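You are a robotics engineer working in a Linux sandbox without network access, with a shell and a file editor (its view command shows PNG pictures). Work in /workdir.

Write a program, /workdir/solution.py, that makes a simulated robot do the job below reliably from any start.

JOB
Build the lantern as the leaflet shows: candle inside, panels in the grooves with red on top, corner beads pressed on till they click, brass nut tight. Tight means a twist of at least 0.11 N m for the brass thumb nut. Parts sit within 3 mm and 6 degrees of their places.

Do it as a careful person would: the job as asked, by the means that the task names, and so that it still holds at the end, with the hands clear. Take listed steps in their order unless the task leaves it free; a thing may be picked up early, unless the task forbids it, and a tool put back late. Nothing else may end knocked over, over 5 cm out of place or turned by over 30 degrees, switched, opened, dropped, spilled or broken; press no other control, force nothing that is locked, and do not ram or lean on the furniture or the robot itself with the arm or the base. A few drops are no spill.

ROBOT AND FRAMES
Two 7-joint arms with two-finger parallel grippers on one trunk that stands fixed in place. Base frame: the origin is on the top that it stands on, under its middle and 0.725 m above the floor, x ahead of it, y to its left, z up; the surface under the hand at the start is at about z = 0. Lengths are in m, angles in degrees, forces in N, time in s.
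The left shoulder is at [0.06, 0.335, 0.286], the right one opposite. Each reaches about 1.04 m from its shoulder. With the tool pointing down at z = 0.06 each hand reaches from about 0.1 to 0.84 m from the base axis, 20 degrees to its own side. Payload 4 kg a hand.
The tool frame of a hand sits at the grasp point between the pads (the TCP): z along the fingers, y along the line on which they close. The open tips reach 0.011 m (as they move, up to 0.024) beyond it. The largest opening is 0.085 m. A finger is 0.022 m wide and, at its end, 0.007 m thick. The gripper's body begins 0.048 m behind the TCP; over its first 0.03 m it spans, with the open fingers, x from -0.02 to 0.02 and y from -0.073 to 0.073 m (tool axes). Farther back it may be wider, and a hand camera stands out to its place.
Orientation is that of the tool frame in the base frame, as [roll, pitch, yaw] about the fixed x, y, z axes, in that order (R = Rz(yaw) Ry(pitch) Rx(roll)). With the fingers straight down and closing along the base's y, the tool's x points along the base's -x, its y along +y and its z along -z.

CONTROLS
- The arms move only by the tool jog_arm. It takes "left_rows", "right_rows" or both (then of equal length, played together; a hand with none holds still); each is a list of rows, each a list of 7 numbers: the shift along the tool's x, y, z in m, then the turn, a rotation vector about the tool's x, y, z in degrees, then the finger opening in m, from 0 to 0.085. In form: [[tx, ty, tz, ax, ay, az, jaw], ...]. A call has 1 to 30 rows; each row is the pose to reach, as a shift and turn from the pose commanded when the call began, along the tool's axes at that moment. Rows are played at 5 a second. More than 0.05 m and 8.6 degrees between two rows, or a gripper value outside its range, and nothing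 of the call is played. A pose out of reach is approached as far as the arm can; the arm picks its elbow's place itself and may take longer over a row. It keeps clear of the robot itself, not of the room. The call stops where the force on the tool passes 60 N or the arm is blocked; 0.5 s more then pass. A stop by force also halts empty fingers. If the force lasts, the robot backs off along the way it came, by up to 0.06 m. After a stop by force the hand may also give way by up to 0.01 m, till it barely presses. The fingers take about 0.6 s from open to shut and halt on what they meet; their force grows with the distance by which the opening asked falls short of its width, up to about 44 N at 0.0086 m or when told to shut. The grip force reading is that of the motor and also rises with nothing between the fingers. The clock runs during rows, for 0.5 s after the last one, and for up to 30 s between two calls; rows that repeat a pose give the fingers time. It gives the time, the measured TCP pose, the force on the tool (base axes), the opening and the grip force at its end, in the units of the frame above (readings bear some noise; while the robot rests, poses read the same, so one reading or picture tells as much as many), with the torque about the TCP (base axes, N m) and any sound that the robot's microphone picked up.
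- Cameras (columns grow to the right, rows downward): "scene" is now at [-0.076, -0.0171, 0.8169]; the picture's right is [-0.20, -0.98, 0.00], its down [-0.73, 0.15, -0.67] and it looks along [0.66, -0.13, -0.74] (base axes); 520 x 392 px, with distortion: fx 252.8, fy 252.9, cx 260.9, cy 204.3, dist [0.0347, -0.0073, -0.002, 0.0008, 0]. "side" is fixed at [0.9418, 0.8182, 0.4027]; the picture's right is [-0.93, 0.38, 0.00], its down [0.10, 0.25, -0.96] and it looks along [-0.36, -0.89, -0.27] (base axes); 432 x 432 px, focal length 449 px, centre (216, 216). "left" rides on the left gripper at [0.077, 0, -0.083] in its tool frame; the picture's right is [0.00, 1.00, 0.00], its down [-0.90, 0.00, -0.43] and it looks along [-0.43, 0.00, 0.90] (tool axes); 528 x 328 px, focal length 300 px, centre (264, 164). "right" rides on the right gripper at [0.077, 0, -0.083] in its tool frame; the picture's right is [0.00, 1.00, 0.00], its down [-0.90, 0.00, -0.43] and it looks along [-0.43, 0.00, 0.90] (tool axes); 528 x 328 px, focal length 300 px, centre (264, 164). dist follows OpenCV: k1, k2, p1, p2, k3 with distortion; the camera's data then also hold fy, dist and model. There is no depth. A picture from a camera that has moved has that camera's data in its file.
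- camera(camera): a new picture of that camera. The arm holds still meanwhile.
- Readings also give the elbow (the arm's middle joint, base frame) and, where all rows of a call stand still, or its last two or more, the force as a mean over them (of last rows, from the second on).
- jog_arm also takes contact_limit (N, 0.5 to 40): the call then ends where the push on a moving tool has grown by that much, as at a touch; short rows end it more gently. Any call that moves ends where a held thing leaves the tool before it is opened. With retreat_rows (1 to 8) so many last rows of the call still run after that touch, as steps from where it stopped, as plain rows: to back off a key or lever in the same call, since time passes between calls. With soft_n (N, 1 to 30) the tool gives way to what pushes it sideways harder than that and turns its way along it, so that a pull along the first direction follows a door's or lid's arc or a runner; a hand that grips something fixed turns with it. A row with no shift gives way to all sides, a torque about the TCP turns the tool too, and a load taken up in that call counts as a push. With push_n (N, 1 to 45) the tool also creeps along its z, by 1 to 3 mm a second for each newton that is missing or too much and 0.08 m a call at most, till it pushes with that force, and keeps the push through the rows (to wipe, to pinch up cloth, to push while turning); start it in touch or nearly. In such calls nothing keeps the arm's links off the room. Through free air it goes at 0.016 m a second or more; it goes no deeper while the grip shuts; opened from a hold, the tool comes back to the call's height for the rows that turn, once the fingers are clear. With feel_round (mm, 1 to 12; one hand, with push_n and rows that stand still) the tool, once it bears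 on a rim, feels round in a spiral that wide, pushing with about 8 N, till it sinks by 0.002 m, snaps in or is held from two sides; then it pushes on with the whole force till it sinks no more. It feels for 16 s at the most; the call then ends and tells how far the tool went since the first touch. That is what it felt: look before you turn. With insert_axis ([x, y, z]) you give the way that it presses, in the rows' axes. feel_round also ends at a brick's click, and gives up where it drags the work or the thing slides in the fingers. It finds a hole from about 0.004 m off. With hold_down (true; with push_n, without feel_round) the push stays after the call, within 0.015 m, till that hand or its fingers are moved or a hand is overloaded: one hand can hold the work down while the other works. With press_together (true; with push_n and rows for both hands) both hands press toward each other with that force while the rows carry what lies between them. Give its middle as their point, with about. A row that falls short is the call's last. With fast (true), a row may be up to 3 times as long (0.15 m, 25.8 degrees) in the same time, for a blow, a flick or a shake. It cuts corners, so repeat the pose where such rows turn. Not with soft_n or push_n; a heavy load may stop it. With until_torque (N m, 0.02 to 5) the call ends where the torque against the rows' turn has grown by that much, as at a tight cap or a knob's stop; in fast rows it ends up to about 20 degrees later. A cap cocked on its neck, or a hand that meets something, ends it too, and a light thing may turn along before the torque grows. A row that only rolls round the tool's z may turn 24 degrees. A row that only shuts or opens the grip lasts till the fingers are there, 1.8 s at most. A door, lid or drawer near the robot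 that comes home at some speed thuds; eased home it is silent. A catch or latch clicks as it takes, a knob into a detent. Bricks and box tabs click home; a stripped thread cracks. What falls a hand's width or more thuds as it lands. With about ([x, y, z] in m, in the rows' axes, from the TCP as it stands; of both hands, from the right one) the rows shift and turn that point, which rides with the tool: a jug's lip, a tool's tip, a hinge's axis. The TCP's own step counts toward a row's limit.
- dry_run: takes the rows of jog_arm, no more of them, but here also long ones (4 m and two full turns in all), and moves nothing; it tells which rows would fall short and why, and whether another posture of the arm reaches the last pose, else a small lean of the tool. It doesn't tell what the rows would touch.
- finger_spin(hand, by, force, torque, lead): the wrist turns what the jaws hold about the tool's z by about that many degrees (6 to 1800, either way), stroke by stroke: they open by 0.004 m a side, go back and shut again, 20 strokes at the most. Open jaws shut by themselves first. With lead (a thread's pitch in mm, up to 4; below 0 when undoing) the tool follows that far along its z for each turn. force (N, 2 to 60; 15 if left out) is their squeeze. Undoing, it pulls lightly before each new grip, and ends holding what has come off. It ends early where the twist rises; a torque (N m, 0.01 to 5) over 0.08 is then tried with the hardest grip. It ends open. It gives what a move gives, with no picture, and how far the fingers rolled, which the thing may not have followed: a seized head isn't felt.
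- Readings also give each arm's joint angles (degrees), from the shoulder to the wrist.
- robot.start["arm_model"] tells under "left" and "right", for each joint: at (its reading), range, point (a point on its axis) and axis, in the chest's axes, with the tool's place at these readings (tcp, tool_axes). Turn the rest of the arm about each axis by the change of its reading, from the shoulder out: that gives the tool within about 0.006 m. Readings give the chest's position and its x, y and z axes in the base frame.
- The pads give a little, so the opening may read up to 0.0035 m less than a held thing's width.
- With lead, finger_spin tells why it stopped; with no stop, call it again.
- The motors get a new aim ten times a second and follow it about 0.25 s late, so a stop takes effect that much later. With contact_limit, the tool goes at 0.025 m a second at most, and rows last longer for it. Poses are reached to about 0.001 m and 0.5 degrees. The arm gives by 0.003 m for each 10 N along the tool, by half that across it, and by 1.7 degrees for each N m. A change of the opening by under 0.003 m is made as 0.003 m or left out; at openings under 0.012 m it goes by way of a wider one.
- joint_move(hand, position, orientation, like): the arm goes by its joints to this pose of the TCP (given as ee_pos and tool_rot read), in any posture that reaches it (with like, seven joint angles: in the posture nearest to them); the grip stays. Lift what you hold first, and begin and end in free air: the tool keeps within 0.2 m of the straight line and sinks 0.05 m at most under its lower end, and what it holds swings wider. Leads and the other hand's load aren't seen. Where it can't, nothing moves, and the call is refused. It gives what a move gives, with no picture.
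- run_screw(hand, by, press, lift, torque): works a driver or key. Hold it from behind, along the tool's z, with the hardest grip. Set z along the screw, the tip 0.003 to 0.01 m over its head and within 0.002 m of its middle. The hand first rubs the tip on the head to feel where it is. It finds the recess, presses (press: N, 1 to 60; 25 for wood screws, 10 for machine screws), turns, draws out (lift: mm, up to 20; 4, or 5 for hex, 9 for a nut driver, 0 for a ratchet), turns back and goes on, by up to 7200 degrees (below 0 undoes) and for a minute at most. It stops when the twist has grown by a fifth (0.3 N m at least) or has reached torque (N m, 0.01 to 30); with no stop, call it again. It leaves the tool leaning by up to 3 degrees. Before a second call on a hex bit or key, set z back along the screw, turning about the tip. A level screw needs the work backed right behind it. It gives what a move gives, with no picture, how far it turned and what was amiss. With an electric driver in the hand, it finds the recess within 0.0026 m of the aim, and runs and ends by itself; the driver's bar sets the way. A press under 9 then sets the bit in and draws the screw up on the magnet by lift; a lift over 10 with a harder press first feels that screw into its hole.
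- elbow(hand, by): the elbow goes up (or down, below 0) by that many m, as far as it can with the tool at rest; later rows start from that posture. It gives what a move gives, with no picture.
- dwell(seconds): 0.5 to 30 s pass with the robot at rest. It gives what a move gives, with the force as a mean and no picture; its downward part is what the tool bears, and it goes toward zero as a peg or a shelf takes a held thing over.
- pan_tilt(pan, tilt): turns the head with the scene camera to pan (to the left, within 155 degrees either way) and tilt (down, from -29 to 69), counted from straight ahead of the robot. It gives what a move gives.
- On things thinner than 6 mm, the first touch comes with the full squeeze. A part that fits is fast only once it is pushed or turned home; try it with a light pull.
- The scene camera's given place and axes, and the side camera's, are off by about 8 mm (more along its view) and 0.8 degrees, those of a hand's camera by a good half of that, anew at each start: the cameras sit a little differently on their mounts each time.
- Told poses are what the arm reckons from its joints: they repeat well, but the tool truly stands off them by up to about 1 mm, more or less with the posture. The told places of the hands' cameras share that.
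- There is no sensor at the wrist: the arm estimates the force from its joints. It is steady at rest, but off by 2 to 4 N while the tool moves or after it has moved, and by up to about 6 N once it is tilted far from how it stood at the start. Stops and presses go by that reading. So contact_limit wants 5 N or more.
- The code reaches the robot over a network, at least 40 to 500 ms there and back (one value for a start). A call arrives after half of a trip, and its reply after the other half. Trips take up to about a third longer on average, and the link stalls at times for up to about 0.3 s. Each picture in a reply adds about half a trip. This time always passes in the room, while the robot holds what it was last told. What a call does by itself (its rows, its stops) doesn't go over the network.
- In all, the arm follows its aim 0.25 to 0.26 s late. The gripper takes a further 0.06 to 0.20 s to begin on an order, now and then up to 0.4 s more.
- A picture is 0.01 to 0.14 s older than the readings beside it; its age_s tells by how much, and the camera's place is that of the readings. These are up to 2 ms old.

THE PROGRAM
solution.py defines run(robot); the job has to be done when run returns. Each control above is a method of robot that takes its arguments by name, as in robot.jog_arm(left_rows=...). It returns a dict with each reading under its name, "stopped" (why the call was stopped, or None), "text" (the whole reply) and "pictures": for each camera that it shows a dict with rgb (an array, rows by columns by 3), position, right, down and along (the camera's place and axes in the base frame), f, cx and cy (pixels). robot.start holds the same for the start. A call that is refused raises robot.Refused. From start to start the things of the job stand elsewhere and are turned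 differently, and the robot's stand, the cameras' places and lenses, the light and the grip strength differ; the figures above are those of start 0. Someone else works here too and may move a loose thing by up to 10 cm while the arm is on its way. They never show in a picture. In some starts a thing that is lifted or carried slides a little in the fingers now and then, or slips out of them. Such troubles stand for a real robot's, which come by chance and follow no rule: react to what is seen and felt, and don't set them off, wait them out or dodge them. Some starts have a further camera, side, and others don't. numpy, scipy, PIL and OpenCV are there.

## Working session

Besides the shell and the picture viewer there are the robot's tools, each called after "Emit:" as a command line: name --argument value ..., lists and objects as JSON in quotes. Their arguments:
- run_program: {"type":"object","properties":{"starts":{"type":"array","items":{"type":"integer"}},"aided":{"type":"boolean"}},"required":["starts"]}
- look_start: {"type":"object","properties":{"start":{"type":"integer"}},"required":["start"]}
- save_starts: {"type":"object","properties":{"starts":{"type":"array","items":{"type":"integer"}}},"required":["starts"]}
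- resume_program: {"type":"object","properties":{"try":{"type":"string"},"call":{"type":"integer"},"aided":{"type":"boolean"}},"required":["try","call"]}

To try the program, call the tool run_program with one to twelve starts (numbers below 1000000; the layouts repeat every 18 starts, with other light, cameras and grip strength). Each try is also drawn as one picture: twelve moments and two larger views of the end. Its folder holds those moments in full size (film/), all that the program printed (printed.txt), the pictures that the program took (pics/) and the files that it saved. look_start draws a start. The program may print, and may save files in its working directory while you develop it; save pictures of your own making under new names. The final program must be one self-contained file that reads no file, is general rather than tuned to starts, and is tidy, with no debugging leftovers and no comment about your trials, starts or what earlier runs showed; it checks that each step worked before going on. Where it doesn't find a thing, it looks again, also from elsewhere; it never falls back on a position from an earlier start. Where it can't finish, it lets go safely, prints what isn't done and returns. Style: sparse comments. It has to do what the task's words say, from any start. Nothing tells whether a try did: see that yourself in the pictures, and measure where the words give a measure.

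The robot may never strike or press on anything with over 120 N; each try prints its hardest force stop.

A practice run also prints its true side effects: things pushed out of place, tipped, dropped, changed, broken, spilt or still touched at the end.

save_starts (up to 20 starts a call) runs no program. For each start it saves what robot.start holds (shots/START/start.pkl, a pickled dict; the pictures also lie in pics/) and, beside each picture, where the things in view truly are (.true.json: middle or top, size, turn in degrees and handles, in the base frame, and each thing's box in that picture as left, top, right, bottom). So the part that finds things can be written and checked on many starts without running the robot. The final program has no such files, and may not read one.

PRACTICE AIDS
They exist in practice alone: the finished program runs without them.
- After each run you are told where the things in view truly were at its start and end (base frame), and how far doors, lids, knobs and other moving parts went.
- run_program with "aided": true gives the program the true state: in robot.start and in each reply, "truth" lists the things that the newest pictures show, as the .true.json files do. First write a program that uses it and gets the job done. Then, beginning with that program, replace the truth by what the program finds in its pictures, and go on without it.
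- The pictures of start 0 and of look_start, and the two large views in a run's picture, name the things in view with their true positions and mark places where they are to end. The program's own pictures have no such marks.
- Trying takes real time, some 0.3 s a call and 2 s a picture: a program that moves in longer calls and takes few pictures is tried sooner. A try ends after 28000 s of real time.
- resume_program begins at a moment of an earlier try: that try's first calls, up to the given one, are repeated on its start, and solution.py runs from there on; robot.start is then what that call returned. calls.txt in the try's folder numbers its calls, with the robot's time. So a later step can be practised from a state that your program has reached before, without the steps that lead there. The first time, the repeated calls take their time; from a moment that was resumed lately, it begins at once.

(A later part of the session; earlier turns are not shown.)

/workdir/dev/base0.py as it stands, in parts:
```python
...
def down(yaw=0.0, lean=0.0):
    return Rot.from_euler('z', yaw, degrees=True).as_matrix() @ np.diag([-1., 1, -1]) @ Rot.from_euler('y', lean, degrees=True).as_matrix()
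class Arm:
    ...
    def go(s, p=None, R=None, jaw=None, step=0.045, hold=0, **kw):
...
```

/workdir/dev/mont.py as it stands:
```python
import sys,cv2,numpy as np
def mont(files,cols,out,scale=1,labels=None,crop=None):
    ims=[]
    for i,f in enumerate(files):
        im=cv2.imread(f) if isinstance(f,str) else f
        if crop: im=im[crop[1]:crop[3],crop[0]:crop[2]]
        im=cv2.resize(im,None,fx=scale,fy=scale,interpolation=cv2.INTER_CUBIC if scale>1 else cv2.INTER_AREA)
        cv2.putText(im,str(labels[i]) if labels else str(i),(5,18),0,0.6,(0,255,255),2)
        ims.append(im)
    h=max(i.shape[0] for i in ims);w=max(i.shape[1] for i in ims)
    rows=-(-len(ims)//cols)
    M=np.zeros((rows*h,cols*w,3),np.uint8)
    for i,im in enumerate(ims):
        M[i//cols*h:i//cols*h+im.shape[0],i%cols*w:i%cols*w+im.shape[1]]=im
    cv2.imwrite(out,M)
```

Emit:
run_program --starts '[0]'

```text
start 0: the program ran to its end; ended at 20 s after 18 calls; force stops 0; side effects: none; picture: runs/004_start0/film.png
truly, at the start (base frame, m): battery candle middle [0.683, 0.057, 0.04], turned -102.0 degrees; grooved post middle [0.635, 0.155, 0.083], turned 90.0 degrees; grooved post middle [0.635, 0.215, 0.083], turned 90.0 degrees; grooved post middle [0.635, 0.275, 0.083], turned 90.0 degrees; grooved post middle [0.635, 0.335, 0.083], turned 90.0 degrees; red and blue panel middle [0.495, 0.164, 0.063], turned 180.0 degrees; red and blue panel middle [0.495, 0.22, 0.063], turned 180.0 degrees; red and blue panel middle [0.495, 0.276, 0.063], turned 180.0 degrees; red and blue panel middle [0.495, 0.332, 0.063], turned 180.0 degrees; top frame middle [0.49, -0.22, 0.04], turned 90.0 degrees; lantern roof middle [0.509, -0.409, 0.029], turned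 -48.0 degrees; red corner bead middle [0.61, -0.153, 0.019], turned 95.0 degrees; red corner bead middle [0.595, -0.215, 0.019], turned 176.0 degrees; red corner bead middle [0.71, -0.317, 0.01], turned 100.0 degrees; red corner bead middle [0.665, -0.106, 0.019], turned 15.0 degrees; brass thumb nut middle [0.602, -0.434, 0.024], turned 44.0 degrees
truly, at the end (base frame, m): battery candle middle [0.683, 0.057, 0.04], turned -102.0 degrees; grooved post middle [0.635, 0.155, 0.083], turned 90.0 degrees; grooved post middle [0.635, 0.215, 0.083], turned 90.0 degrees; grooved post middle [0.635, 0.275, 0.083], turned 90.0 degrees; grooved post middle [0.635, 0.335, 0.083], turned 90.0 degrees; red and blue panel middle [0.495, 0.164, 0.063], turned 180.0 degrees; red and blue panel middle [0.495, 0.22, 0.063], turned 180.0 degrees; red and blue panel middle [0.495, 0.276, 0.063], turned 180.0 degrees; red and blue panel middle [0.495, 0.332, 0.063], turned 180.0 degrees; top frame middle [0.49, -0.22, 0.04], turned 90.0 degrees; lantern roof middle [0.509, -0.409, 0.029], turned -48.0 degrees; red corner bead middle [0.61, -0.153, 0.019], turned 95.0 degrees; red corner bead middle [0.595, -0.215, 0.019], turned 176.0 degrees; red corner bead middle [0.71, -0.317, 0.01], turned 100.0 degrees; red corner bead middle [0.665, -0.106, 0.019], turned 15.0 degrees; brass thumb nut middle [0.602, -0.434, 0.024], turned 44.0 degrees
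right go [ 0.5  -0.25  0.28] t 1.3 at [0.4999, -0.2499, 0.2795] [180.0, 0.0, 179.9] F [0.6, -1.6, -1.2] 0.0853 [-31.3, 40.6, -77.3, 85.0, 39.6, 85.6, 134.2] None [] 0.7
right go [ 0.5  -0.25  0.28] t 4.3 at [0.5002, -0.2501, 0.2803] [179.8, 0.1, 90.0] F [0.6, -0.6, -1.6] 0.0853 [-23.3, 29.2, -53.4, 85.3, 23.9, 77.3, 58.1] None [] 1.3
right go [ 0.5  -0.25  0.28] t 7.3 at [0.4999, -0.2503, 0.2799] [-179.7, 0.0, 0.9] F [1.7, -0.8, -1.8] 0.0853 [-11.2, 23.4, -31.3, 85.8, 12.1, 74.1, -20.3] None [] 1.2
right go [ 0.5  -0.27  0.24] t 8.8 at [0.5002, -0.2702, 0.2401] [-179.5, 29.9, 1.1] F [0.8, -0.7, -0.6] 0.0853 [-6.1, 47.1, -27.0, 59.6, 11.0, 106.1, -16.8] None [] 0.9
right go [ 0.44 -0.19  0.19] t 10.2 at [0.4396, -0.1901, 0.1902] [-180.0, 30.1, 1.1] F [2.4, -2.7, -1.4] 0.0853 [-0.9, 44.6, -29.9, 76.0, 8.1, 91.8, -27.2] None [] 0.6
right go [ 0.44 -0.27  0.19] t 12.1 at [0.4405, -0.2695, 0.1901] [-180.0, 30.1, 1.1] F [1.4, -1.2, -1.8] 0.0853 [-8.9, 42.6, -28.3, 79.5, 10.5, 91.5, -19.0] None [] 0.8
right go [ 0.44 -0.36  0.19] t 13.3 at [0.44, -0.3597, 0.1902] [-179.7, 30.1, 1.1] F [1.9, -2.4, -2.2] 0.0853 [-18.5, 42.0, -27.5, 80.3, 14.5, 92.2, -10.0] None [] 0.5
right go [ 0.45 -0.36  0.12] t 15.2 at [0.4501, -0.3604, 0.1207] [-179.9, 30.1, 1.1] F [1.0, -2.6, -1.1] 0.0853 [-17.1, 48.3, -25.4, 82.2, 16.4, 84.2, -10.8] None [] 0.8
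right go [ 0.45 -0.27  0.13] t 16.6 at [0.4505, -0.2695, 0.1305] [179.9, 30.1, 1.1] F [-0.3, -1.2, -0.8] 0.0853 [-8.6, 48.4, -27.9, 80.8, 13.1, 85.0, -19.8] None [] 0.6
right go [ 0.45 -0.19  0.13] t 17.7 at [0.4504, -0.1894, 0.1306] [179.8, 30.1, 1.1] F [1.2, -1.1, -1.4] 0.0853 [0.0, 50.1, -28.2, 77.2, 10.0, 85.5, -26.6] None [] 0.5
right go [ 0.5  -0.25  0.28] t 20.1 at [0.5002, -0.2493, 0.2797] [-179.9, 0.0, 1.2] F [-0.3, -1.3, -1.2] 0.0853 [-11.3, 23.7, -31.9, 85.6, 12.6, 74.4, -20.6] None [] 1.1
```

```bash
cd /workdir; python3 -c "
import sys,glob; sys.path.insert(0,'dev')
from mont import *
fs=sorted(glob.glob('runs/004_start0/pics/0*_right.png'))[1:]
mont([cv2.imread(f)[::-1,::-1].copy() for f in [fs[i] for i in (0,1,3,4,5,6)]],2,'v/a.png',scale=1.8)
"
```

```text
(no output)
```

View /workdir/v/a.png

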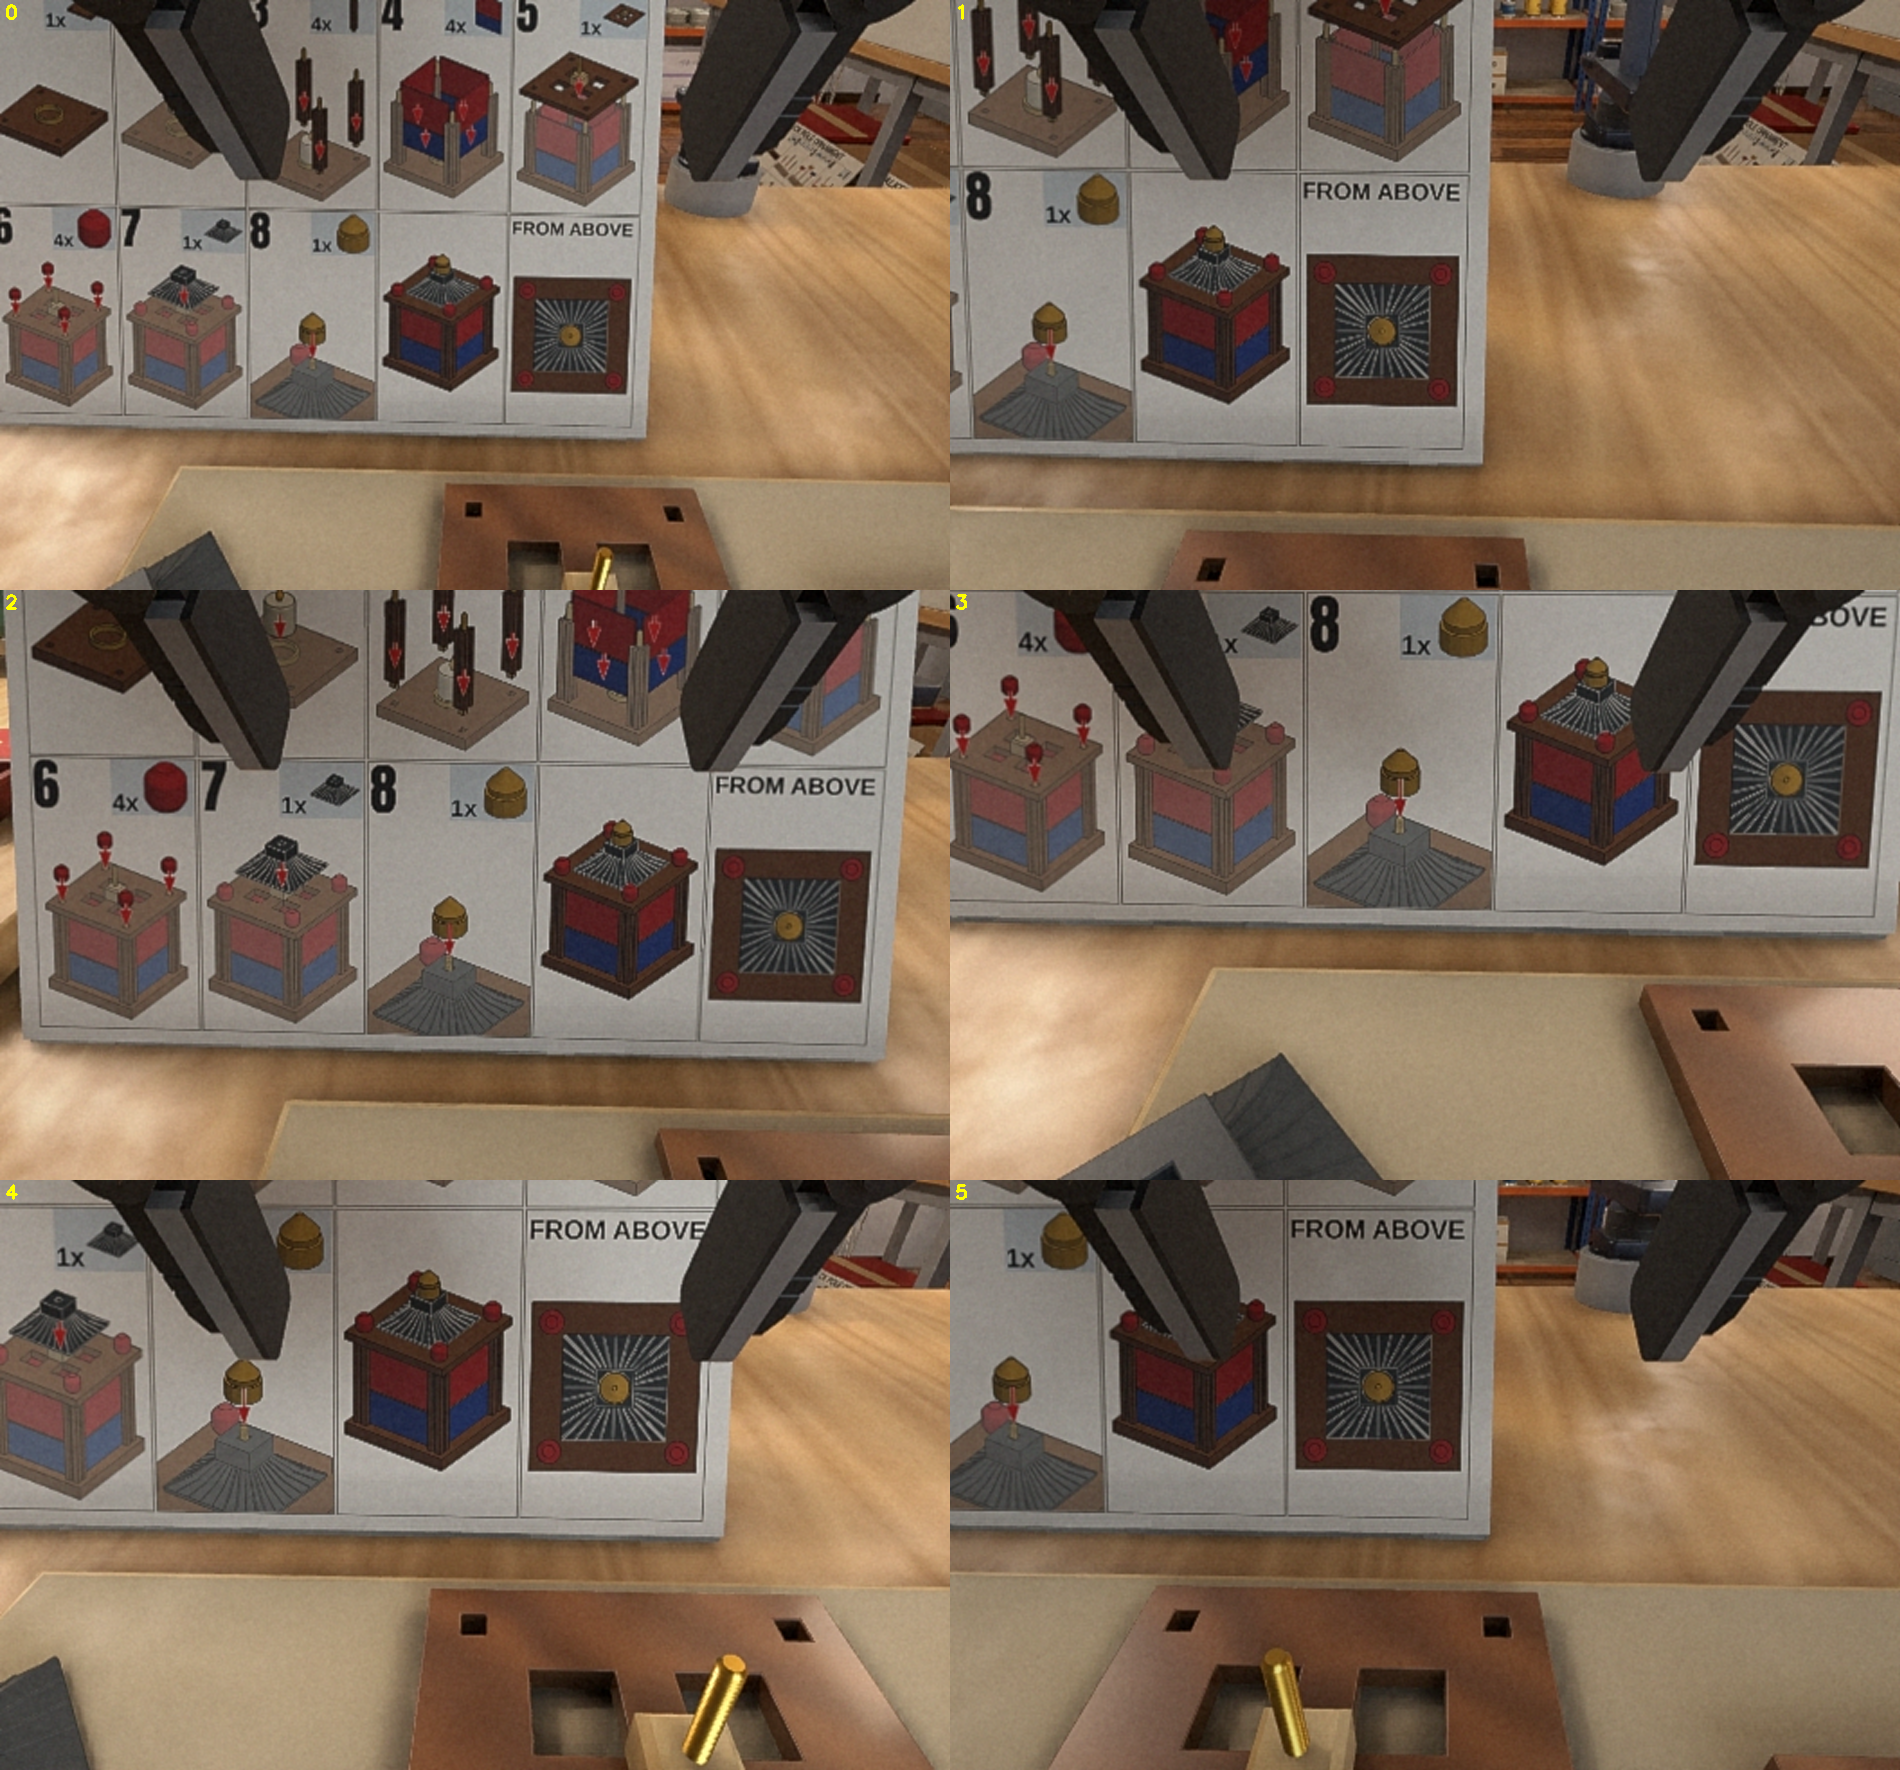

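```bash
cd /workdir; cat > dev/camvar.py <<'E'
import pickle,numpy as np
from scipy.spatial.transform import Rotation as Rot
np.set_printoptions(precision=4,suppress=True,linewidth=200)
for s in range(18):
    st=pickle.load(open(f'shots/{s}/start.pkl','rb'))
    out=[]
    for h in ('left','right'):
        c=st['pictures'][h]; R=Rot.from_euler('xyz',st[h+'_tool_rot'],degrees=True).as_matrix()
        t=R.T@(c['position']-st[h+'_ee_pos']); a=R.T@c['along']; r=R.T@c['right']
        out.append(f"{t} {np.degrees(np.arctan2(-a[0],a[2])):.1f} f{c['f']} {c['cx']} {c['cy']} {c.get('dist','')} {c['rgb'].shape[:2]}")
    print(s,*out,st['pictures']['scene']['f'],st['chest position'])
E
python3 dev/camvar.py; python3 -c "
import sys,glob; sys.path.insert(0,'dev')
from mont import *
mont([f'shots/{s}/pics/000_{h}.png' for s in (1,5,9,11,12,14,15,17) for h in ('right','left')],4,'v/a.png',scale=0.9,labels=[s for s in (1,5,9,11,12,14,15,17) for h in 'rl'])
"
```

```text
0 [ 0.0775  0.0006 -0.0838] 25.4 f299.5 264.0 164.0  (328, 528) [ 0.0763 -0.0005 -0.0818] 25.5 f299.5 264.0 164.0  (328, 528) 252.8 [0.0, 0.0002, 0.2858]
1 [ 0.0766  0.0008 -0.0839] 25.4 f299.5 264.0 164.0  (328, 528) [ 0.0769 -0.0001 -0.0816] 25.4 f299.5 264.0 164.0  (328, 528) 200.4 [0.0001, -0.0001, 0.2858]
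2 [ 0.0768  0.0008 -0.0835] 25.5 f299.5 264.0 164.0  (328, 528) [ 0.0766 -0.0001 -0.082 ] 25.5 f299.5 264.0 164.0  (328, 528) 271.9 [0.0, -0.0001, 0.2859]
3 [ 0.0767  0.0005 -0.0836] 25.5 f299.5 264.0 164.0  (328, 528) [ 0.0769 -0.0004 -0.0821] 25.5 f299.5 264.0 164.0  (328, 528) 223.3 [-0.0, -0.0001, 0.2857]
4 [ 0.077   0.0006 -0.0837] 25.5 f299.5 264.0 164.0  (328, 528) [ 0.0765 -0.0005 -0.0818] 25.5 f299.5 264.0 164.0  (328, 528) 229.7 [0.0002, 0.0001, 0.2857]
5 [ 0.0765 -0.0005 -0.0837] 25.5 f299.5 264.0 164.0  (328, 528) [ 0.0773  0.0004 -0.0821] 25.5 f299.5 264.0 164.0  (328, 528) 266.5 [0.0, 0.0001, 0.2859]
6 [ 0.0772 -0.0001 -0.0837] 25.5 f299.5 264.0 164.0  (328, 528) [ 0.0765  0.0002 -0.082 ] 25.5 f299.5 264.0 164.0  (328, 528) 229.6 [-0.0, -0.0001, 0.2856]
7 [ 0.077  -0.0005 -0.0834] 25.6 f299.5 264.0 164.0  (328, 528) [ 0.0768  0.0006 -0.0824] 25.6 f299.5 264.0 164.0  (328, 528) 230.7 [-0.0, 0.0001, 0.286]
8 [ 0.0762 -0.     -0.0835] 25.5 f299.5 264.0 164.0  (328, 528) [ 0.077   0.0002 -0.082 ] 25.4 f299.5 264.0 164.0  (328, 528) 228.7 [-0.0001, -0.0003, 0.2859]
9 [ 0.0763 -0.0003 -0.0833] 25.5 f299.5 264.0 164.0  (328, 528) [ 0.0771  0.0001 -0.0818] 25.5 f299.5 264.0 164.0  (328, 528) 270.0 [-0.0002, 0.0001, 0.2858]
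10 [ 0.0762 -0.0001 -0.0834] 25.6 f299.5 264.0 164.0  (328, 528) [ 0.0768 -0.0001 -0.0811] 25.5 f299.5 264.0 164.0  (328, 528) 241.5 [0.0, -0.0001, 0.2859]
11 [ 0.0773 -0.0003 -0.0835] 25.6 f299.5 264.0 164.0  (328, 528) [ 0.0767  0.0002 -0.0824] 25.5 f299.5 264.0 164.0  (328, 528) 261.4 [0.0002, 0.0, 0.2857]
12 [ 0.0767 -0.0007 -0.0838] 25.5 f299.5 264.0 164.0  (328, 528) [ 0.0771  0.0005 -0.0818] 25.6 f299.5 264.0 164.0  (328, 528) 260.9 [0.0001, -0.0, 0.286]
13 [ 0.0749 -0.0008 -0.0807] 25.4 f299.5 264.0 164.0  (328, 528) [ 0.0773 -0.     -0.0818] 25.4 f299.5 264.0 164.0  (328, 528) 226.0 [0.0001, 0.0001, 0.2856]
14 [ 0.0766  0.0008 -0.0837] 25.4 f299.5 264.0 164.0  (328, 528) [ 0.0769 -0.0006 -0.0817] 25.4 f299.5 264.0 164.0  (328, 528) 227.2 [0.0, -0.0002, 0.2858]
15 [ 0.0771  0.0008 -0.0834] 25.6 f299.5 264.0 164.0  (328, 528) [ 0.0769 -0.0003 -0.0822] 25.5 f299.5 264.0 164.0  (328, 528) 236.0 [0.0001, 0.0001, 0.286]
16 [ 0.0766  0.0005 -0.0835] 25.5 f299.5 264.0 164.0  (328, 528) [ 0.0767 -0.0005 -0.0822] 25.4 f299.5 264.0 164.0  (328, 528) 247.2 [0.0, -0.0001, 0.2858]
17 [ 0.0775  0.0004 -0.0837] 25.5 f299.5 264.0 164.0  (328, 528) [ 0.0764 -0.0002 -0.082 ] 25.5 f299.5 264.0 164.0  (328, 528) 198.7 [0.0001, -0.0, 0.2858]
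```

View /workdir/v/a.png

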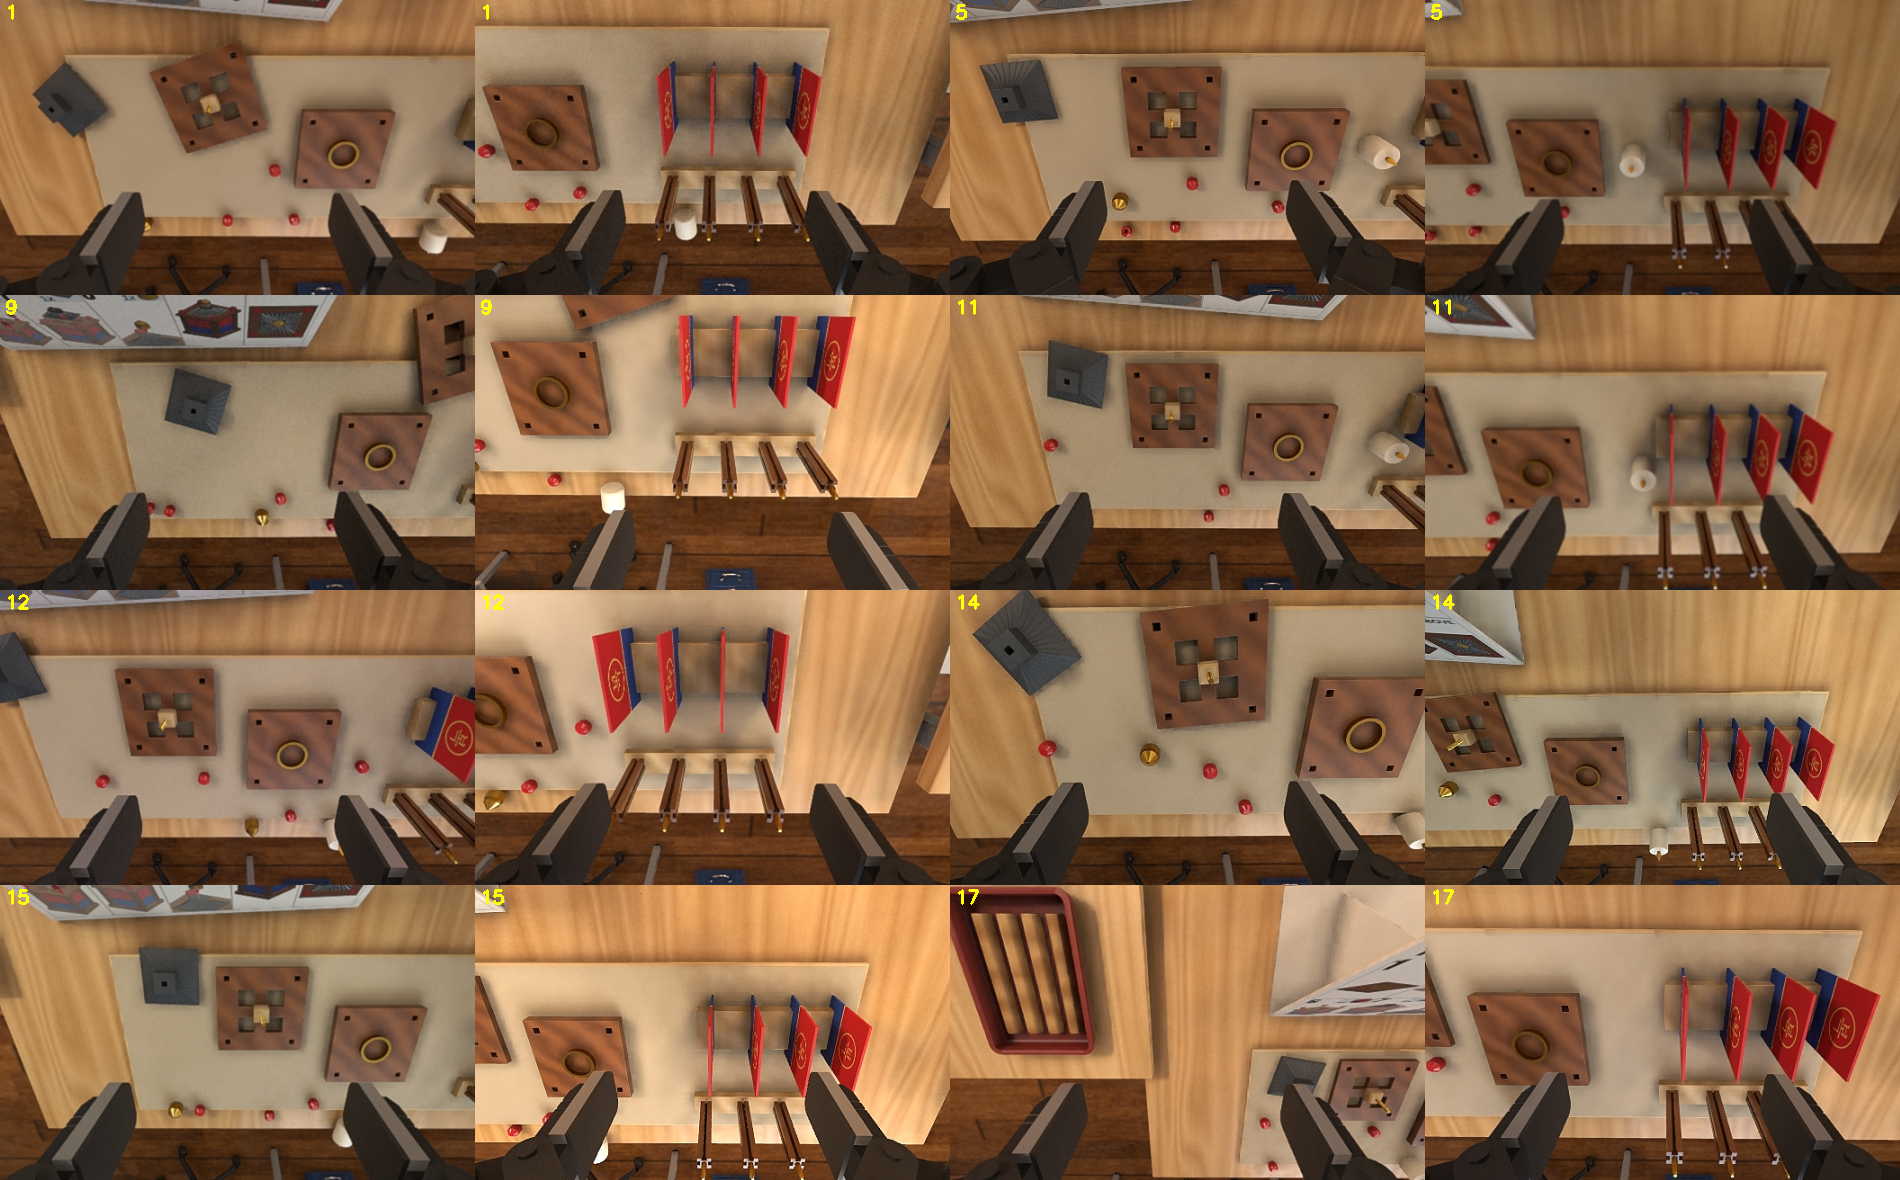

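```bash
cd /workdir; cat > dev/camvar2.py <<'E'
import pickle,numpy as np,sys
from scipy.spatial.transform import Rotation as Rot
np.set_printoptions(precision=4,suppress=True,linewidth=200)
for f in sys.argv[1:]:
  for st in pickle.load(open(f,'rb')):
    for h,c in st['pictures'].items():
        R=Rot.from_euler('xyz',st[h+'_tool_rot'],degrees=True).as_matrix()
        d=c['position']-st[h+'_ee_pos']
        t=R.T@d; a=R.T@c['along']; r=R.T@c['right']
        print(h,st['t'],st[h+'_ee_pos'],st[h+'_tool_rot'],t,a,r,R@(t-[.077,0,-.083]),c['age_s'])
E
python3 dev/camvar2.py runs/003_start0/log.pkl runs/004_start0/log.pkl
```

```text
Traceback (most recent call last):
  File "/workdir/dev/camvar2.py", line 7, in <module>
    R=Rot.from_euler('xyz',st[h+'_tool_rot'],degrees=True).as_matrix()
                           ~~^^^^^^^^^^^^^^^
KeyError: 'right_tool_rot'
```

```bash
cd /workdir; python3 -c "
import pickle
l=pickle.load(open('runs/003_start0/log.pkl','rb'))
o=l[0]; print({k:v for k,v in o.items() if k not in('pictures','truth')})
for o in l:
  for h,c in o['pictures'].items(): print(h,c['position'],c['along'],c['right'],c['age_s'])
"; grep -o "at \[[^F]*" runs/003_start0/printed.txt
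```

```text
{'stopped': None, 'text': 'taken', 'taken': ''}
right [ 0.3931 -0.2198  0.2422] [ 0.4288 -0.0016 -0.9034] [ 0.0012  1.     -0.0012] 0.085
right [ 0.4431 -0.4095  0.1815] [ 4.299e-01 -8.000e-04 -9.029e-01] [ 1.3e-03  1.0e+00 -3.0e-04] 0.064
right [ 0.5233 -0.42    0.1426] [ 4.300e-01 -4.000e-04 -9.028e-01] [1.1e-03 1.0e+00 2.0e-04] 0.066
right [ 0.5233 -0.1893  0.1423] [ 0.4295 -0.0023 -0.9031] [ 0.0014  1.     -0.0018] 0.095
right [ 0.4738 -0.0705  0.1817] [ 4.296e-01 -8.000e-04 -9.030e-01] [ 1.6e-03  1.0e+00 -2.0e-04] 0.073
right [ 0.4626 -0.33    0.295 ] [ 0.2991  0.6858 -0.6635] [-0.929   0.3683 -0.0381] 0.091
right [ 0.4614 -0.3306  0.3179] [ 0.2985  0.6863 -0.6633] [-0.9376  0.341  -0.0691] 0.09
right [ 0.4602 -0.3356  0.338 ] [ 0.2907  0.687  -0.666 ] [-0.9453  0.3138 -0.0889] 0.065
left [0.5518 0.1853 0.2839] [ 0.4307 -0.0014 -0.9025] [ 2.0e-04  1.0e+00 -1.4e-03] 0.093
left [0.4229 0.1903 0.264 ] [ 0.4303 -0.0015 -0.9026] [-3.0e-04  1.0e+00 -1.8e-03] 0.092
at [0.4695, -0.2195, 0.1599] [-179.9, -0.1, 179.9] 
at [0.5196, -0.4096, 0.0995] [180.0, 0.0, 179.9] 
at [0.6, -0.4199, 0.0607] [180.0, 0.0, 179.9] 
at [0.5998, -0.1897, 0.0605] [-179.8, 0.0, 179.9] 
at [0.5504, -0.0702, 0.1] [180.0, 0.0, 179.9] 
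at [0.4999, -0.2502, 0.2507] [179.8, 0.2, 180.0] 
at [0.4997, -0.2504, 0.249] [180.0, 0.1, -112.4] 
at [0.4988, -0.25, 0.249] [180.0, 0.0, -111.9] 
at [0.5019, -0.2346, 0.2498] [-177.6, 22.9, -110.7] 
at [0.4989, -0.2348, 0.2724] [-175.7, 22.8, -108.3] 
at [0.4962, -0.2391, 0.2924] [-174.4, 22.5, -106.2] 
at [0.6293, 0.1847, 0.2002] [-179.9, 0.1, 180.0] 
at [0.5003, 0.1895, 0.1803] [-179.9, 0.1, 180.0] 
```

```bash
cd /workdir; cat dev/base0.py > solution.py; cat >> solution.py <<'E'
def run(robot):
    L, R = Arm(robot,'left'), Arm(robot,'right')
    log=[]
    def shot(a,tag=''):
        o=robot.camera(camera=a.side); c=o['pictures'][a.side]
        log.append(dict(tag=tag,side=a.side,p=a.p.copy(),R=a.R.copy(),o={k:v for k,v in a.o.items() if k!='pictures'},cam=c))
        print('   cam-cmd',np.round((c['position']-a.p)*1000,1),c['along'],c['right'])
    B=np.array([0.55,-0.04,0])
    L.go([0.40,0.30,0.32])
    R.go(B+[0,0,0.12]); shot(R,'base')
    for i in range(3):
        o=robot.dwell(seconds=0.5); print(o['right_ee_pos'],o['right_tool_rot'],o['right_contact_force']); shot(R,'settle')
    for i in range(5):
        R.go(R.p+[0.0003,0.0002,-0.0002]); shot(R,'small')
    for i in range(3):
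        R.go(R.p-[0.0003,0.0002,-0.0002],hold=2); shot(R,'small')
    for a,sg in ((R,-1),(L,1)):
        for yaw,z,lean,off in [(0,0.12,0,0),(0,0.20,0,0),(45,0.12,0,0),(90,0.12,0,0),(90,0.12,20,0),(90,0.10,-20,0),(135,0.16,0,0),(179,0.12,0,0),(179,0.2,0,0.05),(90,0.2,0,0.05)]:
            a.go([*(B[:2]+[off,0]),max(z,a.p[2])],down(sg*yaw,lean)); a.go(B+[off,0,z],hold=2); shot(a,'base')
        a.go(B+[0,0,0.3]); a.go([0.33 if sg>0 else 0.5,sg*0.3,0.3],down(0))
    L.go([0.28,0.2,0.15])
    for j in (0.085,0.06,0.04,0.02,0.0):
        L.go(jaw=j,hold=4); shot(L,'fing')
    L.go([0.4,0.2,0.3],jaw=0.085)
    pickle.dump(log,open('log.pkl','wb'))
E
```

```text
(no output)
```

Emit:
run_program --starts '[0]'

```text
start 0: the program ran to its end; ended at 107 s after 101 calls; force stops 0; side effects: none; picture: runs/005_start0/film.png
truly, at the start (base frame, m): battery candle middle [0.683, 0.057, 0.04], turned -102.0 degrees; grooved post middle [0.635, 0.155, 0.083], turned 90.0 degrees; grooved post middle [0.635, 0.215, 0.083], turned 90.0 degrees; grooved post middle [0.635, 0.275, 0.083], turned 90.0 degrees; grooved post middle [0.635, 0.335, 0.083], turned 90.0 degrees; red and blue panel middle [0.495, 0.164, 0.063], turned 180.0 degrees; red and blue panel middle [0.495, 0.22, 0.063], turned 180.0 degrees; red and blue panel middle [0.495, 0.276, 0.063], turned 180.0 degrees; red and blue panel middle [0.495, 0.332, 0.063], turned 180.0 degrees; top frame middle [0.49, -0.22, 0.04], turned 90.0 degrees; lantern roof middle [0.509, -0.409, 0.029], turned -48.0 degrees; red corner bead middle [0.61, -0.153, 0.019], turned 95.0 degrees; red corner bead middle [0.595, -0.215, 0.019], turned 176.0 degrees; red corner bead middle [0.71, -0.317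, 0.01], turned 100.0 degrees; red corner bead middle [0.665, -0.106, 0.019], turned 15.0 degrees; brass thumb nut middle [0.602, -0.434, 0.024], turned 44.0 degrees
truly, at the end (base frame, m): battery candle middle [0.683, 0.057, 0.04], turned -102.0 degrees; grooved post middle [0.635, 0.155, 0.083], turned 90.0 degrees; grooved post middle [0.635, 0.215, 0.083], turned 90.0 degrees; grooved post middle [0.635, 0.275, 0.083], turned 90.0 degrees; grooved post middle [0.635, 0.335, 0.083], turned 90.0 degrees; red and blue panel middle [0.495, 0.164, 0.063], turned 180.0 degrees; red and blue panel middle [0.495, 0.22, 0.063], turned 180.0 degrees; red and blue panel middle [0.495, 0.276, 0.063], turned 180.0 degrees; red and blue panel middle [0.495, 0.332, 0.063], turned 180.0 degrees; top frame middle [0.49, -0.22, 0.04], turned 90.0 degrees; lantern roof middle [0.509, -0.409, 0.029], turned -48.0 degrees; red corner bead middle [0.61, -0.153, 0.019], turned 95.0 degrees; red corner bead middle [0.595, -0.215, 0.019], turned 176.0 degrees; red corner bead middle [0.71, -0.317, 0.01], turned 100.0 degrees; red corner bead middle [0.665, -0.106, 0.019], turned 15.0 degrees; brass thumb nut middle [0.602, -0.434, 0.024], turned 44.0 degrees
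.2, -1.0] F [0.6, 0.0, 1.3] 0.0853 [36.1, 54.2, 6.0, 39.8, -5.0, 86.3, -31.2] None [] 0.7
   cam-cmd [76.7 -0.2 83.4] [-0.4342  0.008  -0.9008] [-1.700e-02 -9.999e-01 -7.000e-04]
left go [ 0.6  -0.04  0.2 ] t 87.1 at [0.5998, -0.0399, 0.2] [-179.8, 0.0, -90.0] F [-0.7, 0.2, -1.4] 0.0853 [31.3, 54.5, -10.1, 40.1, 8.4, 85.8, 52.2] None [] 1.8
left go [ 0.6  -0.04  0.2 ] t 88.3 at [0.5999, -0.0394, 0.1997] [-179.8, 0.0, -89.8] F [-0.3, 0.5, -1.5] 0.0853 [31.2, 54.5, -10.1, 40.1, 8.3, 85.7, 52.1] None [] 1.4
   cam-cmd [ -0.7 -75.9  83.6] [ 9.000e-04  4.300e-01 -9.029e-01] [-1.     -0.0021 -0.002 ]
left go [ 0.55 -0.04  0.3 ] t 90.3 at [0.5504, -0.0397, 0.2987] [-179.9, 0.0, -89.8] F [0.2, -0.4, -0.6] 0.0853 [33.5, 46.1, -10.7, 39.0, 7.8, 95.3, 49.6] None [] 2.0
left go [0.33 0.3  0.3 ] t 94.3 at [0.3303, 0.2998, 0.2993] [179.9, -0.1, -180.0] F [-0.4, 0.2, -0.1] 0.0853 [-13.7, -3.3, -18.5, 111.0, -1.0, 72.2, 175.5] None [] 2.2
left go [0.28 0.2  0.15] t 95.9 at [0.2801, 0.2, 0.1499] [179.7, -0.2, -179.9] F [0.7, 0.5, 0.0] 0.0853 [3.5, 10.0, -30.4, 131.9, 8.1, 40.0, 140.2] None [] 1.3
left go [0.28 0.2  0.15] t 97.5 at [0.2804, 0.2001, 0.1501] [179.9, -0.1, -180.0] F [0.6, 0.3, 0.1] 0.0853 [3.2, 9.9, -30.4, 132.0, 7.8, 39.9, 140.7] None [] 0.9
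   cam-cmd [-77.    0.5  83.9] [ 0.4277  0.0013 -0.904 ] [-4.0e-04  1.0e+00  1.3e-03]
left go [0.28 0.2  0.15] t 99.4 at [0.2804, 0.2001, 0.1501] [179.9, -0.1, -180.0] F [0.6, 0.2, 0.0] 0.0605 [3.2, 9.9, -30.4, 132.0, 7.8, 39.9, 140.7] None [] 1.0
   cam-cmd [-77.    0.5  83.9] [ 0.4277  0.0013 -0.904 ] [-4.0e-04  1.0e+00  1.3e-03]
left go [0.28 0.2  0.15] t 101.4 at [0.2804, 0.2001, 0.1501] [179.9, -0.1, -180.0] F [0.6, 0.3, 0.1] 0.0405 [3.2, 9.9, -30.4, 132.0, 7.8, 39.9, 140.7] None [] 1.1
   cam-cmd [-77.    0.5  83.9] [ 0.4277  0.0013 -0.904 ] [-4.0e-04  1.0e+00  1.3e-03]
left go [0.28 0.2  0.15] t 103.3 at [0.2804, 0.2001, 0.1501] [179.9, -0.1, -180.0] F [0.6, 0.3, 0.2] 0.0205 [3.2, 9.9, -30.4, 132.0, 7.8, 39.9, 140.7] None [] 1.0
   cam-cmd [-77.    0.5  83.9] [ 0.4277  0.0013 -0.904 ] [-3.0e-04  1.0e+00  1.3e-03]
left go [0.28 0.2  0.15] t 105.3 at [0.2804, 0.2001, 0.1501] [179.9, -0.1, -180.0] F [0.7, 0.3, 0.2] 0.0 [3.2, 9.9, -30.4, 132.0, 7.8, 39.9, 140.7] None [] 1.1
   cam-cmd [-77.    0.5  83.9] [ 0.4277  0.0013 -0.904 ] [-4.0e-04  1.0e+00  1.3e-03]
left go [0.4 0.2 0.3] t 107.1 at [0.4005, 0.2002, 0.3006] [-179.9, 0.0, 179.9] F [-0.2, -0.7, -0.3] 0.0848 [-0.7, 10.2, -25.4, 97.6, 4.5, 73.1, 154.5] None [] 1.2
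```

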